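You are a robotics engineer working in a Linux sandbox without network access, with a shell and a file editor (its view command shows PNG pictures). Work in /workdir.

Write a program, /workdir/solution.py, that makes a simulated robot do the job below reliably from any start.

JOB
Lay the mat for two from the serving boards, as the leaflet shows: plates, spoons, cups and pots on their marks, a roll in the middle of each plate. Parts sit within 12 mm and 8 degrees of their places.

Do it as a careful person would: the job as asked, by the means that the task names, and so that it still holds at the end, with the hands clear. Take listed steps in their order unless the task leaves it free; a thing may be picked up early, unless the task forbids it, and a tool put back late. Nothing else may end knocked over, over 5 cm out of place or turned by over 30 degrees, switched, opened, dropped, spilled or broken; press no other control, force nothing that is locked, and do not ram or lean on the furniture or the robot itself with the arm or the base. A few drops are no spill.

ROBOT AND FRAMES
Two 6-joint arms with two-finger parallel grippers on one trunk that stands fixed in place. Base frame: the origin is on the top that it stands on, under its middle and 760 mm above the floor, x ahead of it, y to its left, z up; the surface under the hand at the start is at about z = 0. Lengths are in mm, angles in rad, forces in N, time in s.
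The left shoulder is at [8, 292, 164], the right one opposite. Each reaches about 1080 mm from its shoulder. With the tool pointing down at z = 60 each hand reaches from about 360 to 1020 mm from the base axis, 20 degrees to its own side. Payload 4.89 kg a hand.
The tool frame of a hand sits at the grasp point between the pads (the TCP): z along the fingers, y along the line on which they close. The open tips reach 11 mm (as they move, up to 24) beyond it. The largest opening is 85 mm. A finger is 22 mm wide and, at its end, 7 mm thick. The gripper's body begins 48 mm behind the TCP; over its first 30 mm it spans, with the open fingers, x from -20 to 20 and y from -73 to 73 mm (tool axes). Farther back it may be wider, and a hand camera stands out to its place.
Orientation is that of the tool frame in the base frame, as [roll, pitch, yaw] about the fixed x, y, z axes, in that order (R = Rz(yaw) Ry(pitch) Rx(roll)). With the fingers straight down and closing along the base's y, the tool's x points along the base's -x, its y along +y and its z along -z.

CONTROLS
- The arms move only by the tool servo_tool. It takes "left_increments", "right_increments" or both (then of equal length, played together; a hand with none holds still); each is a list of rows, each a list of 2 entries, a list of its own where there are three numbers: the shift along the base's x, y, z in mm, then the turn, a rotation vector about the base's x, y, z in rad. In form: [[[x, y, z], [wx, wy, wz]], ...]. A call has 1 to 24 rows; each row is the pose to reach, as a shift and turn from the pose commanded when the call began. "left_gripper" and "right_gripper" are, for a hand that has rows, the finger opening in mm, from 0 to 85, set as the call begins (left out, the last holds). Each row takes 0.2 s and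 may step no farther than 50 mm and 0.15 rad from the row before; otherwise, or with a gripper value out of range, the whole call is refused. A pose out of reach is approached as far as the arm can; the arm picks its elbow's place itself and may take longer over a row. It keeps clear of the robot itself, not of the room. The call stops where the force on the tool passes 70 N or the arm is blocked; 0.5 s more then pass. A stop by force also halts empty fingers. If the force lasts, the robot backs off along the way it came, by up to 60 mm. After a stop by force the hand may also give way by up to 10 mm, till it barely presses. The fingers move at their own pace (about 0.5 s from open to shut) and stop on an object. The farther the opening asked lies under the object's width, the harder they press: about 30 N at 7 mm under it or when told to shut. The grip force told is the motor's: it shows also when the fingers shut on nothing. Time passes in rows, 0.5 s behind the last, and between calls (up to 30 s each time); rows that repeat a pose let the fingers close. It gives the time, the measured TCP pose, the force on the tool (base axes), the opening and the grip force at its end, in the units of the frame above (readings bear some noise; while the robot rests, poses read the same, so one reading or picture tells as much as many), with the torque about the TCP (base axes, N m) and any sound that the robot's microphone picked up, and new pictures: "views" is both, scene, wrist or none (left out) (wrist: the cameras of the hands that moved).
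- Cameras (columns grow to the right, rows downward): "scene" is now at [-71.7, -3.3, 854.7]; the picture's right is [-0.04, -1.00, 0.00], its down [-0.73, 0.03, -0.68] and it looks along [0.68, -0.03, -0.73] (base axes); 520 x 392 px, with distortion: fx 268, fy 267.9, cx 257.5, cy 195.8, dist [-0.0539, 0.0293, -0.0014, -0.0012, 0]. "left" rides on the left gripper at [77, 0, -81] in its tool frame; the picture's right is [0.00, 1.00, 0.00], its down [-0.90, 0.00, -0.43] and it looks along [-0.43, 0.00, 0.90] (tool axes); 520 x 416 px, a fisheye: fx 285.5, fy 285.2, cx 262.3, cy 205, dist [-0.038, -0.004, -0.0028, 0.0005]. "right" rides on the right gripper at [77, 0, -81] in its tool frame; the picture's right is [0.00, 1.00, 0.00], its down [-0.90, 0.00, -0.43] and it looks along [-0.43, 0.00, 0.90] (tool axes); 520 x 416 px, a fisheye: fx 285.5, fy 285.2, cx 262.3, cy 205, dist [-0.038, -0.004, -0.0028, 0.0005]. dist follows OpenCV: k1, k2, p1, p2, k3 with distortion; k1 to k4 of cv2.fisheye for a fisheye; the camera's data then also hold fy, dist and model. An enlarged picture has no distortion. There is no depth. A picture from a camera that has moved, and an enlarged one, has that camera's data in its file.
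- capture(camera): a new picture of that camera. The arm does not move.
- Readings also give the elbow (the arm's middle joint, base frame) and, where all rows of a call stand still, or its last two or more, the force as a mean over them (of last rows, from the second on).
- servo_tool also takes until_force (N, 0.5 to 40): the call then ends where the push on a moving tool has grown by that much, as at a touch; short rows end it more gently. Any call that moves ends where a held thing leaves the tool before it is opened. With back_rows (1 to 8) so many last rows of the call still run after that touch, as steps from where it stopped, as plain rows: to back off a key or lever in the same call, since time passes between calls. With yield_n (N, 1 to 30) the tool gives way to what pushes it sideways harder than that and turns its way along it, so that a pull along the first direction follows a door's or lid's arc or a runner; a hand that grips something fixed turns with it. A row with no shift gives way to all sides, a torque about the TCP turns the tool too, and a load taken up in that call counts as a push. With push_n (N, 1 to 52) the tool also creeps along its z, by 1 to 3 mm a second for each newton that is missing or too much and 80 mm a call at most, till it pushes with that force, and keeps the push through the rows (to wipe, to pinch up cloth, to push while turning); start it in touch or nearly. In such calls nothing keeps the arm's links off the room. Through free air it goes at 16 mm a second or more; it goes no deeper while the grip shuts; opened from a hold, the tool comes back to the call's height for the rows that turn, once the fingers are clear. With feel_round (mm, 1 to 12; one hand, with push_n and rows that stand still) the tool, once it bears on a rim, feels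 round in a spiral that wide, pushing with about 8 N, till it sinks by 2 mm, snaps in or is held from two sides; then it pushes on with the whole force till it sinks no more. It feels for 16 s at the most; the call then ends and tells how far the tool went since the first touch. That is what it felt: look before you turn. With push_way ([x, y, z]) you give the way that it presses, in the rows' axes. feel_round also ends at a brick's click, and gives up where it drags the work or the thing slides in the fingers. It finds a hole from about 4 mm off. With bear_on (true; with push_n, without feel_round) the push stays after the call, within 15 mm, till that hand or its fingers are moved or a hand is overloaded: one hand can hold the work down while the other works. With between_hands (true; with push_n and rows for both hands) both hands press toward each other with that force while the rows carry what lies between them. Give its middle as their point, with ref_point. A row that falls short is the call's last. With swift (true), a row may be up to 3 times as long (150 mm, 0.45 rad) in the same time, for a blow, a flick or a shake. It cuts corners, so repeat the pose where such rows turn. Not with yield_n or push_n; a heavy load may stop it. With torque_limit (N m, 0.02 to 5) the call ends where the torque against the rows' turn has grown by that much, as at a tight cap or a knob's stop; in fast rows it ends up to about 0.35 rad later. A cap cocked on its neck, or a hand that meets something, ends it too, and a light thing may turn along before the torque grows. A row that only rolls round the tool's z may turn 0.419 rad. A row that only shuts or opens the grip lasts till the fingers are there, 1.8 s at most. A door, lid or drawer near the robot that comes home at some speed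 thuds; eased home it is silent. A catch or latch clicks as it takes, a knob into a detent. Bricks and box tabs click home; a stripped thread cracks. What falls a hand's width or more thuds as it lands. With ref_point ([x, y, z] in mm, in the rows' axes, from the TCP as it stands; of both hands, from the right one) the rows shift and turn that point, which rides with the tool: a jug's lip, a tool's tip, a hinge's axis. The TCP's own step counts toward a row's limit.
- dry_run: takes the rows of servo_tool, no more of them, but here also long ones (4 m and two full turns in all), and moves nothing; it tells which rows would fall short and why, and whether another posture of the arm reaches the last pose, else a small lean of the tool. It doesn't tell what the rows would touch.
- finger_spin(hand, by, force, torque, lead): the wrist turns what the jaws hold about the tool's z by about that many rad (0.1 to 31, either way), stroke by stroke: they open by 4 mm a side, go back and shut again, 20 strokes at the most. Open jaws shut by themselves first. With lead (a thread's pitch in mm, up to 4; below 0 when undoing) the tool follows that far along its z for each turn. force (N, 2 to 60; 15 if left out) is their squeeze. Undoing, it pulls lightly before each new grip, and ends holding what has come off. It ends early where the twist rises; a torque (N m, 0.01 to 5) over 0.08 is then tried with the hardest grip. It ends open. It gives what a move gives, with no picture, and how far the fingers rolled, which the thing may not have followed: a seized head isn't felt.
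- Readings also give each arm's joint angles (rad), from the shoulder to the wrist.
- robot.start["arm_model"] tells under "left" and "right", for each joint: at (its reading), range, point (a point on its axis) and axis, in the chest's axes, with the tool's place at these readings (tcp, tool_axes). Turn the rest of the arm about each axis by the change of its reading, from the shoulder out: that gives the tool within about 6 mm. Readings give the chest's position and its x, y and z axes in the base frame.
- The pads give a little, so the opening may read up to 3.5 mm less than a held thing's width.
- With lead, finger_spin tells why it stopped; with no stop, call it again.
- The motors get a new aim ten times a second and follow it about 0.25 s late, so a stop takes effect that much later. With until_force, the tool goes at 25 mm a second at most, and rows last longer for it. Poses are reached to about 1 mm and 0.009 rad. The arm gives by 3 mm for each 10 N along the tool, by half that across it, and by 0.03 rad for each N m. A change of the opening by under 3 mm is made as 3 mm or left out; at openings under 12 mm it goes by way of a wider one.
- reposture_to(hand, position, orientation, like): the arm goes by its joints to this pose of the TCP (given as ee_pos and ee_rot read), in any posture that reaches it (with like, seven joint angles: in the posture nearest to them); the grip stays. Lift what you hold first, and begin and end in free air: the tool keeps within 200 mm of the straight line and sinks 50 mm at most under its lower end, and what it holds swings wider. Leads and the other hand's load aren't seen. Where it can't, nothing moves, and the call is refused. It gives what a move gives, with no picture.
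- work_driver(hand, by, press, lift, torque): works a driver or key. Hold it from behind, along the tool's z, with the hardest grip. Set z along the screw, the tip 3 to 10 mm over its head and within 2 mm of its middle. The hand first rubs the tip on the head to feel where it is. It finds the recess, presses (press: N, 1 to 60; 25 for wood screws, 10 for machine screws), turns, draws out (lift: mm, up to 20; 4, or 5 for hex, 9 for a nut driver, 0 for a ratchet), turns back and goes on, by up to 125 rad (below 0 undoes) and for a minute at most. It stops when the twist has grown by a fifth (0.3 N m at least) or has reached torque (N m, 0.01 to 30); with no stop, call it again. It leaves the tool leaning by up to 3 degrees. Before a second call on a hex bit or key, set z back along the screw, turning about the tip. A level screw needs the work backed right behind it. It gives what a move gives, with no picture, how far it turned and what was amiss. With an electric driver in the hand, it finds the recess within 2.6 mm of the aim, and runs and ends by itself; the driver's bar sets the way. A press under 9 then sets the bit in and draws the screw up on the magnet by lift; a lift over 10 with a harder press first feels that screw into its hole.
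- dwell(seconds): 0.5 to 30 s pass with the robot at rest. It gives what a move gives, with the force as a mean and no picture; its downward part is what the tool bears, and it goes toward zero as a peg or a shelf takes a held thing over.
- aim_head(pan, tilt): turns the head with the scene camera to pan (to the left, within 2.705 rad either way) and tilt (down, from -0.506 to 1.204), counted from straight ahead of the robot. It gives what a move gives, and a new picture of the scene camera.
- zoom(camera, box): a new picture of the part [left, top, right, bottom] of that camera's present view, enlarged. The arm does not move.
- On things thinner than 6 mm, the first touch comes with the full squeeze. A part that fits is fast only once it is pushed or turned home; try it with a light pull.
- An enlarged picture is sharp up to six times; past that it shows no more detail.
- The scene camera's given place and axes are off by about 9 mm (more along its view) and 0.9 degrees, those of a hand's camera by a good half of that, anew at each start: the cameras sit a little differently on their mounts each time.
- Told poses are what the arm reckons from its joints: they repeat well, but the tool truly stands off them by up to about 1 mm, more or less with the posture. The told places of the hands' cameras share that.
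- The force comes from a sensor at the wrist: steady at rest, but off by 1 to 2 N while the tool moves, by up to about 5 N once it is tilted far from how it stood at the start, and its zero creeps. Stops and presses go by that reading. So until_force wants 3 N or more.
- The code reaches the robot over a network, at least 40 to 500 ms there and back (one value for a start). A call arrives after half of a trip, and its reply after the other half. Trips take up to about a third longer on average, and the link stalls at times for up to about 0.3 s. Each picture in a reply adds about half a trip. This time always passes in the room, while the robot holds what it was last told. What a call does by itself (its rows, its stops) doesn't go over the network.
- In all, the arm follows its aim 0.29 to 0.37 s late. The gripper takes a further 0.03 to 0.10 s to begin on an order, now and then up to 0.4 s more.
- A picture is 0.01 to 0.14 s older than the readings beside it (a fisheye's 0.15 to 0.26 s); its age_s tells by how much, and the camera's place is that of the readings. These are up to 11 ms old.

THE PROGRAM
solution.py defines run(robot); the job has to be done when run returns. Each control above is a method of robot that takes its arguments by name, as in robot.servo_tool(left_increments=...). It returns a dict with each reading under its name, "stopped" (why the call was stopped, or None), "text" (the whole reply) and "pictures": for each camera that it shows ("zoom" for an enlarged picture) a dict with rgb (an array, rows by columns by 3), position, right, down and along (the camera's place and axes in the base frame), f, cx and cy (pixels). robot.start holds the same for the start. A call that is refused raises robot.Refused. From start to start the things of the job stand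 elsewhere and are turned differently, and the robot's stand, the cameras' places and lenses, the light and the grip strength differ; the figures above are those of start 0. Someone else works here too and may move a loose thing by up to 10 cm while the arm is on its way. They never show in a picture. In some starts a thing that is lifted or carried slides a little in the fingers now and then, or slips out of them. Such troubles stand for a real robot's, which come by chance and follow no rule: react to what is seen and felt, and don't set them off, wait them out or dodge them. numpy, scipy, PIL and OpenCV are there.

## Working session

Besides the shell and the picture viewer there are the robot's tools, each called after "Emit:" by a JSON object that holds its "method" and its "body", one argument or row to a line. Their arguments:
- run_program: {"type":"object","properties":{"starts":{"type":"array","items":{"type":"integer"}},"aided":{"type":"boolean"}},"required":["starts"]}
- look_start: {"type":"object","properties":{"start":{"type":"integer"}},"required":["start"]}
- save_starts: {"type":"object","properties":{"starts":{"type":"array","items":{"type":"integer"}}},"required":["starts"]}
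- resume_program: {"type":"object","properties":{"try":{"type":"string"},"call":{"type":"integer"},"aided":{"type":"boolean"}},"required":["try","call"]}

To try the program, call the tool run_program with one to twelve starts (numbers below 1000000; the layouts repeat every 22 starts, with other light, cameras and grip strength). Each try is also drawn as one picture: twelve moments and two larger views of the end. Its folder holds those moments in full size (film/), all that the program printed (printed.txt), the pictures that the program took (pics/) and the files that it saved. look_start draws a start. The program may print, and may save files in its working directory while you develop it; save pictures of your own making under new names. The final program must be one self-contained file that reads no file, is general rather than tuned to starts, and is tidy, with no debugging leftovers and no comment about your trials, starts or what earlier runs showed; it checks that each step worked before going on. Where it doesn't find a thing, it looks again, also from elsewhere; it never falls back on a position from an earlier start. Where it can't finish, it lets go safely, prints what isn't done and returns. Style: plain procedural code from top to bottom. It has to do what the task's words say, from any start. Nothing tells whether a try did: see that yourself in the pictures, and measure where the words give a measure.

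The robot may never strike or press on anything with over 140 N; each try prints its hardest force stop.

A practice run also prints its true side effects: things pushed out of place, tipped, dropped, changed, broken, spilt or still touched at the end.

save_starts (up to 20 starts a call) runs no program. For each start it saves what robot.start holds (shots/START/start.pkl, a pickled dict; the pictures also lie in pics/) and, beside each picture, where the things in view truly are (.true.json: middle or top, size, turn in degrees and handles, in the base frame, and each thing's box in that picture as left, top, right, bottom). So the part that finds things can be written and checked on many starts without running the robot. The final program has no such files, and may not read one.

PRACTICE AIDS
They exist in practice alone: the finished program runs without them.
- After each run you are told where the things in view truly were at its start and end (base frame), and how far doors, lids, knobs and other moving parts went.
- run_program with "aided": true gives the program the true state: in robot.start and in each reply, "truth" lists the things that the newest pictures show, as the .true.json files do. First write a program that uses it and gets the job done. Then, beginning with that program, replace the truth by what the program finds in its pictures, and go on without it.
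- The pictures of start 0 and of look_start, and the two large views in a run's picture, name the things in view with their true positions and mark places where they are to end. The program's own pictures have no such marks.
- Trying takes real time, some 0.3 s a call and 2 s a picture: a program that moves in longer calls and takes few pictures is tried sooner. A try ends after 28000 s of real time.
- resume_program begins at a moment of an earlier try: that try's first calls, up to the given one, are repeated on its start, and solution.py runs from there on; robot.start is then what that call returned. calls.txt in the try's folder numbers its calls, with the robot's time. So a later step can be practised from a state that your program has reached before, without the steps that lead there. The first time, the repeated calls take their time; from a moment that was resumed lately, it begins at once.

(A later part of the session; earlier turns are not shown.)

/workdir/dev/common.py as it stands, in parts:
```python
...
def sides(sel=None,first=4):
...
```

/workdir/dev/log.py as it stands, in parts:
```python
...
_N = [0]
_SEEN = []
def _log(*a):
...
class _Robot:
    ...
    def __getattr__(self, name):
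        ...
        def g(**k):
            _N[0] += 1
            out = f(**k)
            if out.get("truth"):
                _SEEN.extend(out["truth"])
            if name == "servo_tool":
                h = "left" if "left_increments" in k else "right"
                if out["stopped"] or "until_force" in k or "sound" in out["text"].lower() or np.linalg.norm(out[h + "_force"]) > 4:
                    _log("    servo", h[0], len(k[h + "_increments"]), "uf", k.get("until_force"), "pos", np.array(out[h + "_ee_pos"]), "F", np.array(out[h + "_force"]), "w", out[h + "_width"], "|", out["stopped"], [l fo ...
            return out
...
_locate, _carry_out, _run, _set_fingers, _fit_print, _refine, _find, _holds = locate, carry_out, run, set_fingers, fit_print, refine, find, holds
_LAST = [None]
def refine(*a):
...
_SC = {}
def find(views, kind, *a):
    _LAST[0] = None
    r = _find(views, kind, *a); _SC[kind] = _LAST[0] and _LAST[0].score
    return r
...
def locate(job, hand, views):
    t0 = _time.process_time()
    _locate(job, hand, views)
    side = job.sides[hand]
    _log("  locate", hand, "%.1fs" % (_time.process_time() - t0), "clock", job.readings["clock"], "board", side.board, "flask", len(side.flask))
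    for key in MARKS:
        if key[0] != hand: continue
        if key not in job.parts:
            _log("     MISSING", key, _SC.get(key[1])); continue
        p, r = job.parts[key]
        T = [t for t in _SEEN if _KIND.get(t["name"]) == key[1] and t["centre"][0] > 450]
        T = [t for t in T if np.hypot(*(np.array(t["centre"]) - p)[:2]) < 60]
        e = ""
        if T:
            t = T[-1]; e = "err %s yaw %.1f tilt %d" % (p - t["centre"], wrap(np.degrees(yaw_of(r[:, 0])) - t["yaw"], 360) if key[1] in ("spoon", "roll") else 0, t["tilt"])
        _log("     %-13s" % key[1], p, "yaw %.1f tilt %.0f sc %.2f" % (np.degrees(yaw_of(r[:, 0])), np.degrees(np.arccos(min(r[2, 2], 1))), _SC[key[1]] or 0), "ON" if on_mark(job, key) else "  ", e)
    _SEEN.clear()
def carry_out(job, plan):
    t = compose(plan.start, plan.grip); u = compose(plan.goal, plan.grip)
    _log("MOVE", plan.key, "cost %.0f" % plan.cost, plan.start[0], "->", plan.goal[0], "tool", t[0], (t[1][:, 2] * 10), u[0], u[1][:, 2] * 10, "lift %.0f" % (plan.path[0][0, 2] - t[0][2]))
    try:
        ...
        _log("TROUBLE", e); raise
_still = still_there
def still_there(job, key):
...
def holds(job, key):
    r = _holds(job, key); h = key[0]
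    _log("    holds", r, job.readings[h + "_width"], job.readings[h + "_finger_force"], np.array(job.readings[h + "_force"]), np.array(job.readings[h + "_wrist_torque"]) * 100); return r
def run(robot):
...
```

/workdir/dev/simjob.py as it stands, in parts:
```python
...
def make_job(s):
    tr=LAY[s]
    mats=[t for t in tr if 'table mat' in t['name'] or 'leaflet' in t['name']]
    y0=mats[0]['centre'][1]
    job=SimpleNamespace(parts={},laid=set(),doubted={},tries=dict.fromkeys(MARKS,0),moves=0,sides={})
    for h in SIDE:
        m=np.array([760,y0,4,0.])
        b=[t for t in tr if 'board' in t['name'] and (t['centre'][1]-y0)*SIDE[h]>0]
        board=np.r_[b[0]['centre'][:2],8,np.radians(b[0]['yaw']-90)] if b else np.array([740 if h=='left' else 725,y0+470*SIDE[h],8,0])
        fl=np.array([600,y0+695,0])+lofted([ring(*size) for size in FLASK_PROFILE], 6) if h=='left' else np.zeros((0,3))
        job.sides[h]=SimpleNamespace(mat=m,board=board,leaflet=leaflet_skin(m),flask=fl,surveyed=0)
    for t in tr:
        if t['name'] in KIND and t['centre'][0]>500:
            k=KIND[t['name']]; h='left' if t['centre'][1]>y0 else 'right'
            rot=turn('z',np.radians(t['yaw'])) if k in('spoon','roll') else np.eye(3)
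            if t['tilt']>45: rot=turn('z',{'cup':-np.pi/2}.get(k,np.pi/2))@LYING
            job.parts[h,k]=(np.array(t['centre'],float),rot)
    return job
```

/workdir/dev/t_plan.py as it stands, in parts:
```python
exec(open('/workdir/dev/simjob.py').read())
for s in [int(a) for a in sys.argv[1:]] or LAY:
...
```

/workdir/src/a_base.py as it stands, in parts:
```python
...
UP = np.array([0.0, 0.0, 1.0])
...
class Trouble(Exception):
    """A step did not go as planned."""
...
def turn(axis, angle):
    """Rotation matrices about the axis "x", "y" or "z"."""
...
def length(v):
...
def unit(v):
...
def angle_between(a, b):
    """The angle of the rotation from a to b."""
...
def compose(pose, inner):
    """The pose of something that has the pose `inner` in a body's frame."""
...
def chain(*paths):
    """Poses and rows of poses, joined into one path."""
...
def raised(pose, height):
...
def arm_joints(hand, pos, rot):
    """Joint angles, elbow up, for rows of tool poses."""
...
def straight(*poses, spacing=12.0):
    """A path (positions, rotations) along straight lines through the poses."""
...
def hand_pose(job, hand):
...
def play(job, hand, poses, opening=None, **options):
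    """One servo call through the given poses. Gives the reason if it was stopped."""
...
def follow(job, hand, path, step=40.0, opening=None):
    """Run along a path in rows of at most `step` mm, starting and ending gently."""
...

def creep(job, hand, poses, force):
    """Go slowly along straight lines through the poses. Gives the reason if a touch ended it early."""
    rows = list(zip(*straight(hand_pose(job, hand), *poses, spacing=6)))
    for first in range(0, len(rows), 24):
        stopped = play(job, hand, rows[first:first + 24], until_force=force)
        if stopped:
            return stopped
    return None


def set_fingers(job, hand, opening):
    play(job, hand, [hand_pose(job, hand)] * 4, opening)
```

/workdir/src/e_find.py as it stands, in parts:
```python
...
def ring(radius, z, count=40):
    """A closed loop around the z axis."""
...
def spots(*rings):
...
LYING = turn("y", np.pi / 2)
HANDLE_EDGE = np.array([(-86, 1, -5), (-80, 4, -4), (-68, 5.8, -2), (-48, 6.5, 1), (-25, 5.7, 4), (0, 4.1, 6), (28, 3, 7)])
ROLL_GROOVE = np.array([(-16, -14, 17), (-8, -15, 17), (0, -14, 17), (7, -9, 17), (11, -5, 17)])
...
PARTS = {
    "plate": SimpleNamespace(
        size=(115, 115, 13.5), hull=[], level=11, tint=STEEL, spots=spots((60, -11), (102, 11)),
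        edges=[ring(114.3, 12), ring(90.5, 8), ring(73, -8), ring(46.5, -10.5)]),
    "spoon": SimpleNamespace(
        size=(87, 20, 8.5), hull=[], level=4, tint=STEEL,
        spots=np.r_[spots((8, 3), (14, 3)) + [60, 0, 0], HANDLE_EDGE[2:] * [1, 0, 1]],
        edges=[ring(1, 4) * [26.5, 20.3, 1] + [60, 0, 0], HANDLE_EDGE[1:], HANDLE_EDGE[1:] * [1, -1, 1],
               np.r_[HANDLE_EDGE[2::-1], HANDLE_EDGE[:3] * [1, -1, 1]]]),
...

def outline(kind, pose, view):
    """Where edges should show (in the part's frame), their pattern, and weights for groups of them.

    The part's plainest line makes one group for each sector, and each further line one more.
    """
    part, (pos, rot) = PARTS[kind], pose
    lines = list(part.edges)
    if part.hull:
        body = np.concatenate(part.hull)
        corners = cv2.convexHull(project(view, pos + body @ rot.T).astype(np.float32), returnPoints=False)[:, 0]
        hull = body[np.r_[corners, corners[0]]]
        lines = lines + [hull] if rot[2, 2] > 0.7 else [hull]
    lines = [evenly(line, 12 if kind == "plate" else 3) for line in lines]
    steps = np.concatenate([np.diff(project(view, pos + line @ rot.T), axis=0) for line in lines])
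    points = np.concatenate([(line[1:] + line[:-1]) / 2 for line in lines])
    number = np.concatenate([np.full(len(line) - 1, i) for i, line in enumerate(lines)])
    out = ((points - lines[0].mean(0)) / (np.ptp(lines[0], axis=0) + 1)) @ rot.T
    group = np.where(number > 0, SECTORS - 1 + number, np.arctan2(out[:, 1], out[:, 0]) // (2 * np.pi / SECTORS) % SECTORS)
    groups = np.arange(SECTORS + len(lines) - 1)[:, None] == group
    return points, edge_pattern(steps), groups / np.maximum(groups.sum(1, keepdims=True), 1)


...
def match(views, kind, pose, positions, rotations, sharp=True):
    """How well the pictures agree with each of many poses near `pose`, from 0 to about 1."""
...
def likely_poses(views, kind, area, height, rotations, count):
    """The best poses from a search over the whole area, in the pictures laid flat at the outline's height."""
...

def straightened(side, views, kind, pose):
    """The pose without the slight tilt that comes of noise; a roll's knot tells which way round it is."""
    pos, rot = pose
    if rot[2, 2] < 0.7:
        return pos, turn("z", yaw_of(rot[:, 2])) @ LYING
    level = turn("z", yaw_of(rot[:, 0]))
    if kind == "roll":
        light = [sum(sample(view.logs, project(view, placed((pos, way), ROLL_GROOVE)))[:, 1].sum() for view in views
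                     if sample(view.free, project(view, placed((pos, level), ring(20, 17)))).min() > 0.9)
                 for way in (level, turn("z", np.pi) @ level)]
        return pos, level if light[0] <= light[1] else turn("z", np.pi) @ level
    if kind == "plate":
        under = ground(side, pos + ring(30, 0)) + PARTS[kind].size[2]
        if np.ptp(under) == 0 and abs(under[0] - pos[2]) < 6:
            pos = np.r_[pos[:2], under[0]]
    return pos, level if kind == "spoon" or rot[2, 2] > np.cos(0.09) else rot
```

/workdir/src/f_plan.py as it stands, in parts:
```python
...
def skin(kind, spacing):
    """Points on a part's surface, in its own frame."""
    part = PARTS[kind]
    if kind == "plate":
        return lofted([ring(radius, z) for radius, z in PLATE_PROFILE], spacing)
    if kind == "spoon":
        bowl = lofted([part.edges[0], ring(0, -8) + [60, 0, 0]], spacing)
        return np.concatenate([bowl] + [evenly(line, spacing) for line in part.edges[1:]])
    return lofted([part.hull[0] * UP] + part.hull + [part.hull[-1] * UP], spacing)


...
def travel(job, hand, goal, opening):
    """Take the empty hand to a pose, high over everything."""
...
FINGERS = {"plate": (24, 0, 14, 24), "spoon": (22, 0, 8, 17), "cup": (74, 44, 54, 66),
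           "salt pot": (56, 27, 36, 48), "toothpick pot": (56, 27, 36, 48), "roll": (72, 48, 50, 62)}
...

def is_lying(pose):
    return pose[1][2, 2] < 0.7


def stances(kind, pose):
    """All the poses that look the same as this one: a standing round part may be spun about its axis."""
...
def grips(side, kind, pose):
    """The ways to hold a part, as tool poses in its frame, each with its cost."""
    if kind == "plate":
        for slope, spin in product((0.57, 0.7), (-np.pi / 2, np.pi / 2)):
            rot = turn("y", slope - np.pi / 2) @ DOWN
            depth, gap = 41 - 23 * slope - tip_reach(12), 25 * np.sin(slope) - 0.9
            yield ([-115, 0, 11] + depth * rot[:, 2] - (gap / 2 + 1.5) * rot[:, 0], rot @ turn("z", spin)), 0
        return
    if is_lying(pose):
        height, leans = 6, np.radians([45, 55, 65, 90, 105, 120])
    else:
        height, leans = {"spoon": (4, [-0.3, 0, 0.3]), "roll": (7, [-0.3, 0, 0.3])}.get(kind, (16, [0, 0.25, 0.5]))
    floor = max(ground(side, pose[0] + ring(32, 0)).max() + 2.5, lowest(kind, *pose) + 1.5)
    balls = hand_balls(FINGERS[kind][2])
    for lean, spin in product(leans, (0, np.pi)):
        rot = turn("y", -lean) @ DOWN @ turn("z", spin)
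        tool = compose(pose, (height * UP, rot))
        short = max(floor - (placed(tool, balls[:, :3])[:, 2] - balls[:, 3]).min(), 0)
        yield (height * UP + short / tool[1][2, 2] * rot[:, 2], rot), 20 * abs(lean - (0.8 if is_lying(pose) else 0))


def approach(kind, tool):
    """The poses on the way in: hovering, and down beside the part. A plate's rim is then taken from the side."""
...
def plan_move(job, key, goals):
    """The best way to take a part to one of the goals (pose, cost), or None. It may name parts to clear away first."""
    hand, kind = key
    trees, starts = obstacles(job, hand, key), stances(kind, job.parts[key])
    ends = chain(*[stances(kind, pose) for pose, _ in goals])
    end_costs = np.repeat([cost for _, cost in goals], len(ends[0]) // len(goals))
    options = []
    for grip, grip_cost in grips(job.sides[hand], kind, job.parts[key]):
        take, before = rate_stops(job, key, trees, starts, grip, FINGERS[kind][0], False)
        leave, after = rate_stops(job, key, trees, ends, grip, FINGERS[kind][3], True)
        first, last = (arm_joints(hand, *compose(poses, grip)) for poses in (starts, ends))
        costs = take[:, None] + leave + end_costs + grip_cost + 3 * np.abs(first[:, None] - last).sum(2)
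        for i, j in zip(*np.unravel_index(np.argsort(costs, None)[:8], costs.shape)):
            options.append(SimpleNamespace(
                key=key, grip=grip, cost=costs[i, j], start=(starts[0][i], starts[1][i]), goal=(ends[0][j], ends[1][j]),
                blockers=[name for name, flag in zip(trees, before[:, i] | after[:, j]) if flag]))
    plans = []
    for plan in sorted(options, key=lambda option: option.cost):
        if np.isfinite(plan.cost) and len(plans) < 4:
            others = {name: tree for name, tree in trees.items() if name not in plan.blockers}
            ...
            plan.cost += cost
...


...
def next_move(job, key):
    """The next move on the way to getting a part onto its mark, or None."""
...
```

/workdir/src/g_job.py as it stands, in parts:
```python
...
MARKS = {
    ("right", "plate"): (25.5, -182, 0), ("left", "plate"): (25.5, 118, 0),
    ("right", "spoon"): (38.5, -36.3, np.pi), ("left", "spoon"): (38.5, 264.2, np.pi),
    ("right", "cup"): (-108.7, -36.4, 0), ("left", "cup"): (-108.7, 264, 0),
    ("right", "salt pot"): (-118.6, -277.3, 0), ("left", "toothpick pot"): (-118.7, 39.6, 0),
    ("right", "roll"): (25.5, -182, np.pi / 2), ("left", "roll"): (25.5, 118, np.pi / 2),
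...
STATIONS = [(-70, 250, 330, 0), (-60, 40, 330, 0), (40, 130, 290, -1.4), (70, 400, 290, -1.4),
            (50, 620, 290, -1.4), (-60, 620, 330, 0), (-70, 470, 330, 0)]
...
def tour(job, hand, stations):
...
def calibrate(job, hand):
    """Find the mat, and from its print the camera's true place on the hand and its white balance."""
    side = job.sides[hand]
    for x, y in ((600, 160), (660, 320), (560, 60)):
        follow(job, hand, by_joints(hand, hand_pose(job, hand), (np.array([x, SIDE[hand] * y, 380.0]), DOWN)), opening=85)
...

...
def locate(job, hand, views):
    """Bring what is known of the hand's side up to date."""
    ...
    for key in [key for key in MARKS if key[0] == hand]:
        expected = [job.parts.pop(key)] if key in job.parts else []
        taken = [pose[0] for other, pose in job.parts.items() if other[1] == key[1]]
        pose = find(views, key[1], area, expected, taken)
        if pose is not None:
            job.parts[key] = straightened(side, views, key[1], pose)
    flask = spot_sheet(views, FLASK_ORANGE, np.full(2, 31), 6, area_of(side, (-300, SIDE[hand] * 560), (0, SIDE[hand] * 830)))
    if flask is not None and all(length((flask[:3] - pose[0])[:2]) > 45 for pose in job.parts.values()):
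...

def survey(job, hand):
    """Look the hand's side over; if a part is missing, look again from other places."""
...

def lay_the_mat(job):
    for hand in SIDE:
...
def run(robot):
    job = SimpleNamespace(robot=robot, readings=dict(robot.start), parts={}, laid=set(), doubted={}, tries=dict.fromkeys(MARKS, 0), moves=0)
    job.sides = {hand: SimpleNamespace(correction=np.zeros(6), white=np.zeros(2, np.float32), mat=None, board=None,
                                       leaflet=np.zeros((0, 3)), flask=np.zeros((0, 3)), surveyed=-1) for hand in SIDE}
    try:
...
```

```bash
cd /workdir && sed -n '108,123p' runs/016_start2/log.txt | cut -c1-190; echo; grep -n "      spoon.*[ ]3[01][0-9]\.\|MOVE ('left', 'spoon')" runs/016_start10/log.txt | cut -c1-150 | head -24; grep -A7 "MOVE ('left', 'spoon')" runs/016_start10/log.txt | grep -v "print\|locate" | head -30 | cut -c1-170
```

```text
[189] MOVE ('left', 'plate') cost 47 [771.9  96.7  17.5] -> [787.6  78.7  17.5] tool [694.9 173.8  35.3] [ 5.4 -5.4 -6.4] [710.6 155.8  35.3] [ 5.4 -5.4 -6.4] lift 125
[192]     close look True [-1.3  0.2  0.9] 0.32
[193]     servo l 21 uf 5 pos [695.  174.3  35.5] F [ 0.7  0.4 -1. ] w 24.1 | None []
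[194]     holds True 15.7 36.8 [ 0.4 -1.5  0.8] [-70. -57. -47.]
[195]     holds True 5.6 35.9 [ 0.8  0.1 -3.5] [  1.  11. -16.]
[196]     holds True 5.6 35.6 [-0.1  0.  -3.9] [-3.  0. -9.]
[197]     servo l 21 uf 14 pos [711.8 155.  100.2] F [ 1.5 -1.  -2. ] w 5.6 | stopped in row 13 (left hand): the force on the tool changed by as much as was asked; the commanded pose now lie
[214]   print [762.  -39.3   4.   -0.8] [] 0.67
[214]   locate left 1.1s clock 464.4 board [741.8 431.    8.    0. ] flask 1980
[214]      plate         [775.4  98.6  17.5] yaw -45.0 tilt 0 sc 0.31    err [ 7.4  0.6 -0.5] yaw 0.0 tilt 0
[214]      spoon         [722.4 279.1  13.6] yaw 9.6 tilt 0 sc 0.31    err [ 0.4  1.1 -0.4] yaw 0.6 tilt 1
[214]      cup           [885.4 300.3  44. ] yaw -8.6 tilt 0 sc 0.41    err [-0.6  2.3  0. ] yaw 0.0 tilt 0
[214]      toothpick pot [851.8 465.3  46. ] yaw 0.6 tilt 0 sc 0.48    err [-0.2  0.3  1. ] yaw 0.0 tilt 0
[214]      roll          [871.4 401.2  28.2] yaw -179.6 tilt 0 sc 0.47    err [1.4 1.2 0.2] yaw 0.4 tilt 0
[214] MOVE ('left', 'plate') cost 45 [775.4  98.6  17.5] -> [787.6  78.7  17.5] tool [698.4 175.7  35.3] [ 5.4 -5.4 -6.4] [710.6 155.8  35.3] [ 5.4 -5.4 -6.4] lift 125
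[217]     close look False [-7.  -0.   0.9] 0.32

13:[38]      spoon         [720.8 304.5  14.4] yaw 179.8 tilt 0 sc 0.32    err [ 0.8 -0.5 -1.6] yaw -0.2 tilt 0
61:[108]      spoon         [721.3 304.5  14.5] yaw 179.7 tilt 0 sc 0.33    err [ 1.3 -0.5 -1.5] yaw -0.3 tilt 0
75:[133]      spoon         [720.4 304.4  13.3] yaw 179.8 tilt 0 sc 0.32    err [ 0.4 -0.6 -2.7] yaw -0.2 tilt 0
89:[158]      spoon         [721.5 304.3  14.6] yaw 179.6 tilt 0 sc 0.35    err [ 1.5 -0.7 -1.4] yaw -0.4 tilt 0
103:[183]      spoon         [721.2 304.5  14.8] yaw 179.7 tilt 0 sc 0.34    err [ 1.2 -0.5 -1.2] yaw -0.3 tilt 0
118:[208]      spoon         [721.4 304.5  14.9] yaw 179.7 tilt 0 sc 0.35    err [ 1.4 -0.5 -1.1] yaw -0.3 tilt 0
132:[233]      spoon         [721.2 304.4  14.7] yaw 179.7 tilt 0 sc 0.35    err [ 1.2 -0.6 -1.3] yaw -0.3 tilt 0
146:[258]      spoon         [721.2 304.5  14.4] yaw 179.7 tilt 0 sc 0.34    err [ 1.2 -0.5 -1.6] yaw -0.3 tilt 0
164:[281] MOVE ('left', 'spoon') cost 17 [721.2 304.5  14.4] -> [691.  327.2  16.5] tool [721.2 304.5  35.2] [  0.   0. -10.] [691.  327.2  37.3] [  0
178:[304] MOVE ('left', 'spoon') cost 15 [690.3 326.7  14.2] -> [727.  315.2  16.5] tool [690.3 326.7  35.2] [  0.   0. -10.] [727.  315.2  37.5] [  0
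188:[327]      spoon         [727.  314.4  13.8] yaw 179.9 tilt 0 sc 0.34    err [ 0.  -0.6 -2.2] yaw -0.1 tilt 0
192:[327] MOVE ('left', 'spoon') cost 18 [727.  314.4  13.8] -> [691.  327.2  16.5] tool [727.  314.4  35.2] [  0.   0. -10.] [691.  327.2  37.9] [  0
198:[343]      spoon         [727.7 314.4  14.4] yaw 179.8 tilt 0 sc 0.33    err [ 0.7 -0.6 -1.6] yaw -0.2 tilt 0
202:[343] MOVE ('left', 'spoon') cost 18 [727.7 314.4  14.4] -> [691.  327.2  16.5] tool [727.7 314.4  35.2] [  0.   0. -10.] [691.  327.2  37.3] [  0
216:[366] MOVE ('left', 'spoon') cost 15 [690.2 326.1  13.9] -> [727.  315.2  16.5] tool [690.2 326.1  35.2] [  0.   0. -10.] [727.  315.2  37.8] [  0
226:[389]      spoon         [727.  314.6  13.9] yaw 179.4 tilt 0 sc 0.33    err [ 1.  -0.4 -2.1] yaw -0.6 tilt 0
230:[389] MOVE ('left', 'spoon') cost 18 [727.  314.6  13.9] -> [691.  327.2  16.5] tool [727.  314.6  35.2] [  0.   0. -10.] [691.  327.2  37.7] [  0
244:[412] MOVE ('left', 'spoon') cost 15 [690.7 326.1  13.6] -> [727.  315.2  16.5] tool [690.7 326.1  35.2] [  0.   0. -10.] [727.  315.2  38. ] [  0
254:[435]      spoon         [726.5 314.2  13.9] yaw 179.2 tilt 0 sc 0.34    err [ 0.5 -0.8 -2.1] yaw 0.2 tilt 0
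282:[482]      spoon         [726.6 314.4  14.5] yaw 179.2 tilt 0 sc 0.35    err [ 0.6 -0.6 -1.5] yaw 0.2 tilt 0
292:[498]      spoon         [726.7 314.4  14.7] yaw 179.2 tilt 0 sc 0.34    err [ 0.7 -0.6 -1.3] yaw 0.2 tilt 0
306:[521]      spoon         [726.7 314.4  14.7] yaw 179.3 tilt 0 sc 0.31    err [ 0.7 -0.6 -1.3] yaw 0.3 tilt 0
334:[568]      spoon         [726.  314.1  13.3] yaw 179.4 tilt 0 sc 0.32    err [ 0.  -0.9 -2.7] yaw 0.4 tilt 0
355:[605]      spoon         [726.6 314.4  14.4] yaw 179.3 tilt 0 sc 0.32    err [ 0.6 -0.6 -1.6] yaw 0.3 tilt 0
[281] MOVE ('left', 'spoon') cost 17 [721.2 304.5  14.4] -> [691.  327.2  16.5] tool [721.2 304.5  35.2] [  0.   0. -10.] [691.  327.2  37.3] [  0.   0. -10.] lift 27
[283]     close look True [-0.6 -0.3  1.7] 0.39
[284]     servo l 19 uf 5 pos [721.3 304.1  35.3] F [0.8 0.2 0.3] w 22.4 | None []
[285]     holds True 8.4 37.7 [0.8 0.  0.3] [-3. 12.  3.]
[286]     holds True 8.4 37.4 [-0.2  0.3 -1.3] [-5. -2.  1.]
[287]     holds True 8.4 37.9 [ 0.8 -0.8 -0.5] [ 9. 12.  2.]
[288]     servo l 6 uf 3.5 pos [690.4 327.2  35. ] F [ 0.  -0.7  0.4] w 8.4 | stopped in row 6 (left hand): the force on the tool changed by as much as was asked; the com
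--
[304] MOVE ('left', 'spoon') cost 15 [690.3 326.7  14.2] -> [727.  315.2  16.5] tool [690.3 326.7  35.2] [  0.   0. -10.] [727.  315.2  37.5] [  0.   0. -10.] lift 27
[306]     close look True [-0.7 -0.6  2.6] 0.36
[307]     servo l 19 uf 5 pos [690.3 326.6  35.7] F [-0.3  0.6 -0.6] w 21.7 | None []
[308]     holds True 8.4 37.4 [-0.2  0.7 -0.7] [-11.  -2.   2.]
[309]     holds True 8.4 38.0 [-0.4 -0.4 -1.3] [ 3. -4.  0.]
[310]     holds True 8.4 37.4 [ 0.3  0.3 -0.6] [-9.  5.  2.]
[311]     servo l 5 uf 3.5 pos [727.4 315.   35.7] F [-0.4  0.2  1. ] w 8.4 | stopped in row 5 (left hand): the force on the tool changed by as much as was asked; the com
--
[327] MOVE ('left', 'spoon') cost 18 [727.  314.4  13.8] -> [691.  327.2  16.5] tool [727.  314.4  35.2] [  0.   0. -10.] [691.  327.2  37.9] [  0.   0. -10.] lift 28
[329]     close look False [-7.4  1.  -0.5] 0.17
[329] TROUBLE the spoon is not where it was seen
[343]      plate         [793.1 100.1  17.5] yaw -0.0 tilt 0 sc 0.50    err [ 0.1 -0.9 -0.5] yaw 0.0 tilt 0
[343]      spoon         [727.7 314.4  14.4] yaw 179.8 tilt 0 sc 0.33    err [ 0.7 -0.6 -1.6] yaw -0.2 tilt 0
[343]      cup           [583.2 225.1  26.3] yaw -93.3 tilt 90 sc 0.25    err [1.2 0.1 1.3] yaw 0.0 tilt 86
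--
[343] MOVE ('left', 'spoon') cost 18 [727.7 314.4  14.4] -> [691.  327.2  16.5] tool [727.7 314.4  35.2] [  0.   0. -10.] [691.  327.2  37.3] [  0.   0. -10.] lift 27
[345]     close look True [-5.1  0.6  1. ] 0.20
[346]     servo l 19 uf 5 pos [728.2 314.2  35.3] F [ 0.1  0.  -1.1] w 22.0 | None []
[347]     holds True 8.4 37.7 [ 0.2 -0.2 -1. ] [0. 5. 3.]
[348]     holds True 8.4 37.6 [-0.3 -0.1 -1.3] [-2. -5.  2.]
[349]     holds True 8.4 38.2 [ 0.  -0.4 -1.4] [ 5. -1.  3.]
[350]     servo l 5 uf 3.5 pos [690.8 326.9  35.3] F [-0.1  0.2  0.3] w 8.4 | stopped in row 5 (left hand): the force on the tool changed by as much as was asked; the com
```

```bash
cd /workdir && ls runs/004_start2/pics runs/005_start0/pics v | head -70
```

```text
runs/004_start2/pics:
000_left.json
000_left.png
000_right.json
000_right.png
000_scene.json
000_scene.png

runs/005_start0/pics:
000_left.json
000_left.png
000_right.json
000_right.png
000_scene.json
000_scene.png
007_left.json
007_left.png
008_zoom.json
008_zoom.png
009_zoom.json
009_zoom.png
010_zoom.json
010_zoom.png
011_zoom.json
011_zoom.png
012_zoom.json
012_zoom.png

v:
a.png
b.png
c8.pkl
m_left.png
m_right.png
m_scene.png
plan.txt
```

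```bash
cd /workdir && python - <<'E'
import cv2,numpy as np
ims=[cv2.resize(cv2.imread('runs/005_start0/pics/%03d_zoom.png'%n),(520,416)) for n in range(8,13)]+[cv2.imread('runs/005_start0/pics/007_left.png')]
cv2.imwrite('v/a.png',np.vstack([np.hstack(ims[:3]),np.hstack(ims[3:])]))
E
```

```text
(no output)
```

View /workdir/v/a.png

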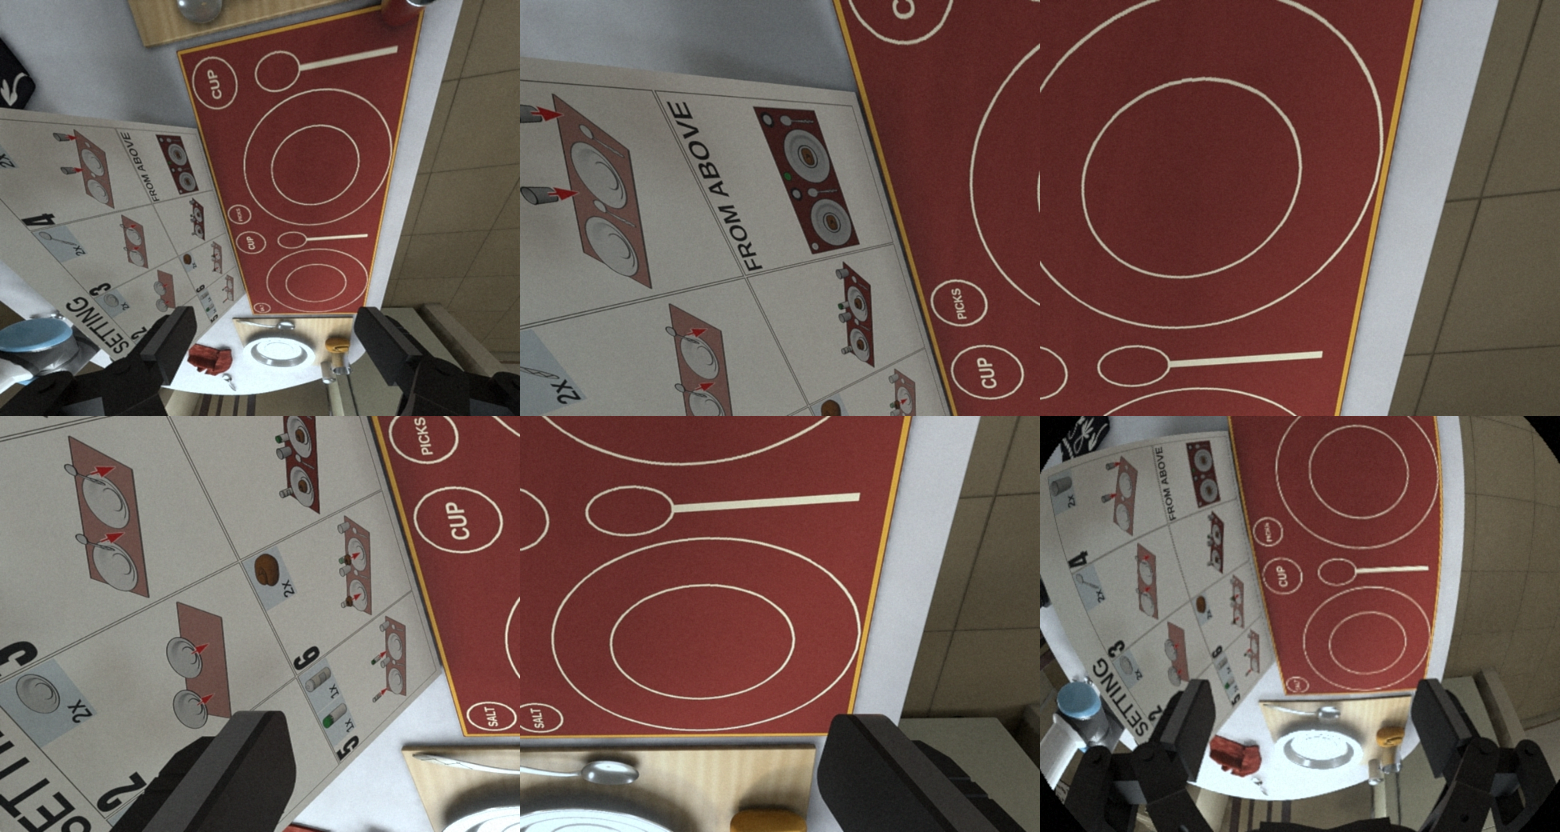

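```bash
cd /workdir && python - <<'E'
s=open('src/e_find.py').read()
a=s.index("def find(views"); b=s.index("def straightened")
s=s[:a]+'''def swung_spoons(views, pose):
    """The best poses of a spoon that is swung about its bowl, which shows more plainly than its handle."""
    bowl, found = compose(pose, (BOWL, np.eye(3)))[0], []
    for yaw in np.arange(0, 2 * np.pi, 0.15):
        rotations = turn("z", yaw + np.linspace(-0.075, 0.075, 15))
        rotations = (rotations[:, None] @ turn("y", np.array([0, 0.05, -0.05, 0.12, -0.12]))).reshape(-1, 3, 3)
        positions = bowl - rotations @ BOWL
        scores = match(views, "spoon", (positions[35], rotations[35]), positions, rotations)
        found.append((scores.max(), (positions[scores.argmax()], rotations[scores.argmax()])))
    return [pose for _, pose in sorted(found, key=lambda entry: -entry[0])[:4]]


def find(views, kind, area, last, taken):
    """The part's pose and its score, or None.

    Unless it shows where and as it last did, it is sought all over the area but for the places taken.
    """
    size, yaws = PARTS[kind].size, {"spoon": np.arange(0, 2 * np.pi, 0.1), "roll": np.arange(0, np.pi, 0.25)}
    lean, spin = {"plate": (0.01, 0), "spoon": (0.02, 0.05), "roll": (0.05, 0.12)}.get(kind, (0.06, 0.04))
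    best = SimpleNamespace(pose=None, score=0.0)

    def attempt(poses, spread, lean=lean, spin=spin):
        poses = [pose for pose in poses if all(length((pose[0] - other)[:2]) > 30 for other in taken)]
        if poses:
            found = refine(views, kind, poses, (spread, spread, 3, lean, lean, spin))
            score = found.score * (0.8 if is_lying(found.pose) else 1)
            if score > best.score:
                best.pose, best.score = found.pose, score

    if last:
        attempt([last.pose], 2)
        if best.score > max(0.22, 0.8 * last.score) and length(best.pose[0] - last.pose[0]) < 4:
            return best
    attempt(likely_poses(views, kind, area, size[2] + 6, turn("z", yaws.get(kind, np.zeros(1))), 24), 3)
    if best.score < 0.25 and size[2] > size[0]:
        poses = likely_poses(views, kind, area, size[0] + 3, turn("z", np.arange(0, 2 * np.pi, 0.17)) @ LYING, 50)
        attempt(poses + [(pos, turn("z", np.pi) @ rot) for pos, rot in poses], 6)
    if best.pose and kind == "spoon":
        attempt(swung_spoons(views, best.pose), 1.5, spin=0.015)
    elif best.pose:
        attempt([(best.pose[0] + shift, best.pose[1]) for shift in ring(5, 0, 4)], 2, lean=0.05)
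    return best if best.score > 0.18 else None


'''+s[b:]
s=s.replace('''HANDLE_EDGE = np''','''BOWL = np.array([60.0, 0.0, 0.0])
HANDLE_EDGE = np''')
s=s.replace("spots((8, 3), (14, 3)) + [60, 0, 0]","spots((8, 3), (14, 3)) + BOWL").replace("[26.5, 20.3, 1] + [60, 0, 0]","[26.5, 20.3, 1] + BOWL")
s=s.replace('''def outline(kind''','''def is_lying(pose):
    return pose[1][2, 2] < 0.7


def outline(kind''')
s=s.replace("lines + [hull] if rot[2, 2] > 0.7 else [hull]","[hull] if is_lying(pose) else lines + [hull]")
s=s.replace("    if rot[2, 2] < 0.7:\n        return pos, turn","    if is_lying(pose):\n        return pos, turn")
open('src/e_find.py','w').write(s)

s=open('src/f_plan.py').read()
s=s.replace('''def is_lying(pose):
    return pose[1][2, 2] < 0.7


''','')
s=s.replace("ring(0, -8) + [60, 0, 0]","ring(0, -8) + BOWL")
s=s.replace('''        first, last = (arm_joints(hand, *compose(poses, grip)) for poses in (starts, ends))
''','''        tools = compose(starts, grip)
        for pos, rot in job.sides[hand].failed:
            take += 100 * ((length(tools[0] - pos) < 20) & (angle_between(tools[1], rot) < 0.2))
        first, last = arm_joints(hand, *tools), arm_joints(hand, *compose(ends, grip))
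''')
open('src/f_plan.py','w').write(s)

s=open('src/a_base.py').read()
a=s.index("def creep(")
b=s.index("def set_fingers")
s=s[:a]+'''def creep(job, hand, path, force, step=6.0):
    """Go slowly along a path until a touch. Gives how far the hand stopped short of its end."""
    rows = list(zip(*straight(hand_pose(job, hand), *zip(*path), spacing=step)))
    for first in range(0, len(rows), 24):
        if play(job, hand, rows[first:first + 24], until_force=force):
            break
    return length(hand_pose(job, hand)[0] - rows[-1][0])


'''+s[b:]
open('src/a_base.py','w').write(s)

s=open('src/g_job.py').read()
s=s.replace('''    ("right", "salt pot"): (-118.6, -277.3, 0), ("left", "toothpick pot"): (-118.7, 39.6, 0),''','''    ("left", "toothpick pot"): (-118.7, 39.6, 0), ("right", "salt pot"): (-118.6, -277.3, 0),''')
s=s.replace('''        expected = [job.parts.pop(key)] if key in job.parts else []
        taken = [pose[0] for other, pose in job.parts.items() if other[1] == key[1]]
        pose = find(views, key[1], area, expected, taken)
        if pose is not None:
            job.parts[key] = straightened(side, views, key[1], pose)
''','''        job.parts.pop(key, None)
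        taken = [pose[0] for other, pose in job.parts.items() if other[1] == key[1]]
        found = job.sightings[key] = find(views, key[1], area, job.sightings.get(key), taken)
        if found:
            job.parts[key] = straightened(side, views, key[1], found.pose)
''')
s=s.replace("doubted={}, ","sightings={}, doubted={}, ")
s=s.replace("flask=np.zeros((0, 3)), surveyed=-1)","flask=np.zeros((0, 3)), failed=[], surveyed=-1)")
a=s.index("def survey("); b=s.index("def lay_the_mat")
s=s[:a]+'''def survey(job, hand, twice=False):
    """Look the hand's side over; look again from other places if asked to, or if a part is missing."""
    views = []
    for number, shift in enumerate(((0, 0, 0, 0), (40, -90, 20, 0.6), (-40, 70, 30, -0.5))):
        views += tour(job, hand, np.add(STATIONS, shift))
        if number >= twice:
            locate(job, hand, views)
            if all(key in job.parts or job.tries[key] >= MOST_TRIES for key in MARKS if key[0] == hand):
                return


def still_there(job, key):
    """A last look from close by. A doubt does not count if a survey has already settled it."""
    pose = job.parts[key]
    found = refine([take_view(job, key[0], wide=True)], key[1], [pose], (3, 3, 0.1, 0, 0, 0.03))
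    settled = length(job.doubted.pop(key, np.inf) - pose[0]) < 4
    if settled or found.score > 0.1 and length(found.pose[0] - pose[0]) < 10:
        return True
    job.doubted[key] = pose[0]
    return False


# ---------------------------------------------------------------- handling

MOST_TRIES = 7
GENTLE = 3.5


def rim_arc(tool):
    """The tool's path up from a pinched rim while the plate tips about the far side of its foot."""
    span, drop = 176.0, 24.5
    tilt = np.linspace(0, np.arcsin(-tool[1][2, 2]) - 0.22, 8)[:, None]
    ahead = span * (1 - np.cos(tilt)) + drop * np.sin(tilt)
    high = span * np.sin(tilt) - drop * (1 - np.cos(tilt))
    return tool[0] + ahead * unit(tool[1][:, 2] * [1, 1, 0]) + high * UP, np.tile(tool[1], (8, 1, 1))


def backwards(path):
    return path[0][::-1], path[1][::-1]


def holds(job, key):
    """Whether the fingers feel the part. A roll is held too lightly to tell once it is lifted."""
    hand, kind = key
    _, squeeze, width, _ = FINGERS[kind]
    return kind == "roll" or squeeze + 2.5 < job.readings[hand + "_width"] < width + 8


def squeeze_part(job, key):
    """Close the fingers; on a roll step by step, and only until they feel it. Tells whether they hold the part."""
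    hand, kind = key
    if kind != "roll":
        set_fingers(job, hand, FINGERS[kind][1])
        return holds(job, key)
    for opening in FINGERS[kind][1] + np.array([12, 8, 4, 0]):
        set_fingers(job, hand, opening)
        if job.readings[hand + "_finger_force"] > 2.2:
            return True
    return job.readings[hand + "_finger_force"] > 0.7 or job.readings[hand + "_width"] > opening + 0.3


def reach_for(job, key, tool):
    """Bring the open fingers around a part, looking at it once more on the way."""
    hand, kind = key
    hover, entry = approach(kind, tool)
    travel(job, hand, hover, FINGERS[kind][0])
    near = raised(entry, 10 if kind == "plate" else 45)
    if creep(job, hand, chain(near), GENTLE) < 4 and not still_there(job, key):
        trouble = f"the {kind} is not where it was seen"
    elif length(hand_pose(job, hand)[0] - near[0]) > 4 or creep(job, hand, chain(entry, tool), GENTLE, 4) > 5:
        trouble = f"the fingers met something on their way to the {kind}"
        job.sides[hand].failed.append(tool)
    else:
        return
    way_out = [entry] if hand_pose(job, hand)[0][2] < entry[0][2] else []
    follow(job, hand, straight(hand_pose(job, hand), *way_out, hover), 15)
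    raise Trouble(trouble)


def set_down(job, key, tool):
    """Lower the held part until it stands, feeling twice if need be. Gives how far it stopped short."""
    hand, kind = key
    if kind == "plate":
        path, force = backwards(rim_arc(tool)), 20
    else:
        path, force = chain(raised(tool, -0.5 if kind == "roll" else -5)), GENTLE
    for _ in range(2):
        below = path[0][:, 2] < hand_pose(job, hand)[0][2]
        short = creep(job, hand, (path[0][below], path[1][below]), force) if below.any() else 0
        if short < 10:
            break
    return short


def let_go(job, key):
    """Open the fingers and draw the hand up and away."""
    hand, kind = key
    set_fingers(job, hand, FINGERS[kind][3])
    hover, entry = approach(kind, hand_pose(job, hand))
    follow(job, hand, straight(hand_pose(job, hand), entry, hover), 15)


def carry_out(job, plan):
    """Pick a part up and set it down. Whatever happens, the hand ends empty and above the table."""
    key = hand, kind = plan.key
    take = compose(plan.start, plan.grip)
    reach_for(job, key, take)
    leave = compose(plan.goal, (plan.start[1].T @ (hand_pose(job, hand)[0] - plan.start[0]), plan.grip[1]))
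    job.sightings[key] = SimpleNamespace(pose=plan.goal, score=np.inf)
    try:
        if not squeeze_part(job, key):
            job.sides[hand].failed.append(take)
            raise Trouble(f"the fingers missed the {kind}")
        arc = zip(*rim_arc(take)) if kind == "plate" else [take]
        for path, step in ((straight(*arc, next(zip(*plan.path))), 14), (plan.path, 24)):
            follow(job, hand, path, step)
            if not holds(job, key):
                raise Trouble(f"the {kind} slipped out")
        if set_down(job, key, leave) > 28 and holds(job, key):
            follow(job, hand, backwards(plan.path), 14)
            set_down(job, key, take)
            raise Trouble(f"something is in the way of the {kind}")
    except (Trouble, job.robot.Refused):
        pose = hand_pose(job, hand)
        if holds(job, key) and pose[0][2] > take[0][2] + 10:
            set_down(job, key, raised(pose, min(take[0][2], leave[0][2]) - pose[0][2]))
        raise
    finally:
        let_go(job, key)


def serve(job, key):
    """One move toward getting a part onto its mark, and a survey to see what came of it."""
    hand = key[0]
    job.tries[key] += 1
    try:
        plan = next_move(job, key) if key in job.parts else None
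        if plan is None:
            job.tries[key] += 1
            raise Trouble(f"the {hand} {key[1]} is " + ("out of reach" if key in job.parts else "not to be seen"))
        hand = plan.key[0]
        job.moves += 1
        carry_out(job, plan)
    except Trouble as trouble:
        print(f"{trouble}; looking again")
        survey(job, hand, twice=True)
    else:
        survey(job, hand)


'''+s[b:]
open('src/g_job.py','w').write(s)
s=open('dev/simjob.py').read()
s=s.replace("flask=fl,","flask=fl,failed=[],")
open('dev/simjob.py','w').write(s)
s=open('dev/log.py').read()
s=s.replace("_SC[kind] = _LAST[0] and _LAST[0].score","_SC[kind] = r.score if r else _LAST[0] and _LAST[0].score")
s=s.replace('''out[h + "_width"], "|", out["stopped"]''','''out[h + "_width"], "ff", out[h + "_finger_force"], "|", (out["stopped"] or "")[:70]''')
s=s.replace('''if out["stopped"] or "until_force" in k or''','''if out["stopped"] or "until_force" in k or (h + "_gripper" in k and len(k[h + "_increments"]) == 4) or''')
s=s.replace('''    r = _holds(job, key); h = key[0]
    _log(''','''    r = _holds(job, key); h = key[0]
    if not r: _log(''')
s=s.replace('''    _SEEN.clear()
''','''    _SEEN.clear()
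    _SURVEYS.append(dict(hand=hand, pics=[v.number for v in views], side=dict(mat=side.mat, correction=side.correction, white=side.white, board=side.board), parts=dict(job.parts), truth=_T))
    _pk.dump(_SURVEYS, open("surveys.pkl", "wb"))
''')
s=s.replace('''    side = job.sides[hand]
    _log("  locate"''','''    side = job.sides[hand]; _T = list({(t["name"], tuple(t["centre"])): t for t in _SEEN}.values())
    _log("  locate"''')
s=s.replace('''_still = still_there''','''_SURVEYS = []
_take_view = take_view
def take_view(*a, **k):
    v = _take_view(*a, **k); v.number = _N[0] + 1; return v
_still = still_there''')
open('dev/log.py','w').write(s)
E
grep -n "zoom\|capture" runs/016_start2/calls.txt | head -12 | tr '\n' ';'; ls runs/016_start2/pics | grep png | head -16 | tr '\n' ' '
```

```text
4:4 6.9 s capture;6:6 10.9 s zoom;8:8 14.5 s zoom;10:10 17.2 s zoom;12:12 20.9 s zoom;14:14 23.8 s zoom;16:16 26.5 s zoom;18:18 30.1 s zoom;20:20 32.4 s zoom;22:22 49.4 s capture;24:24 53.3 s zoom;26:26 57.0 s zoom;000_left.png 000_right.png 000_scene.png 005_right.png 007_zoom.png 010_zoom.png 012_zoom.png 015_zoom.png 017_zoom.png 020_zoom.png 022_zoom.png 025_zoom.png 028_left.png 030_zoom.png 033_zoom.png 035_zoom.png 
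```

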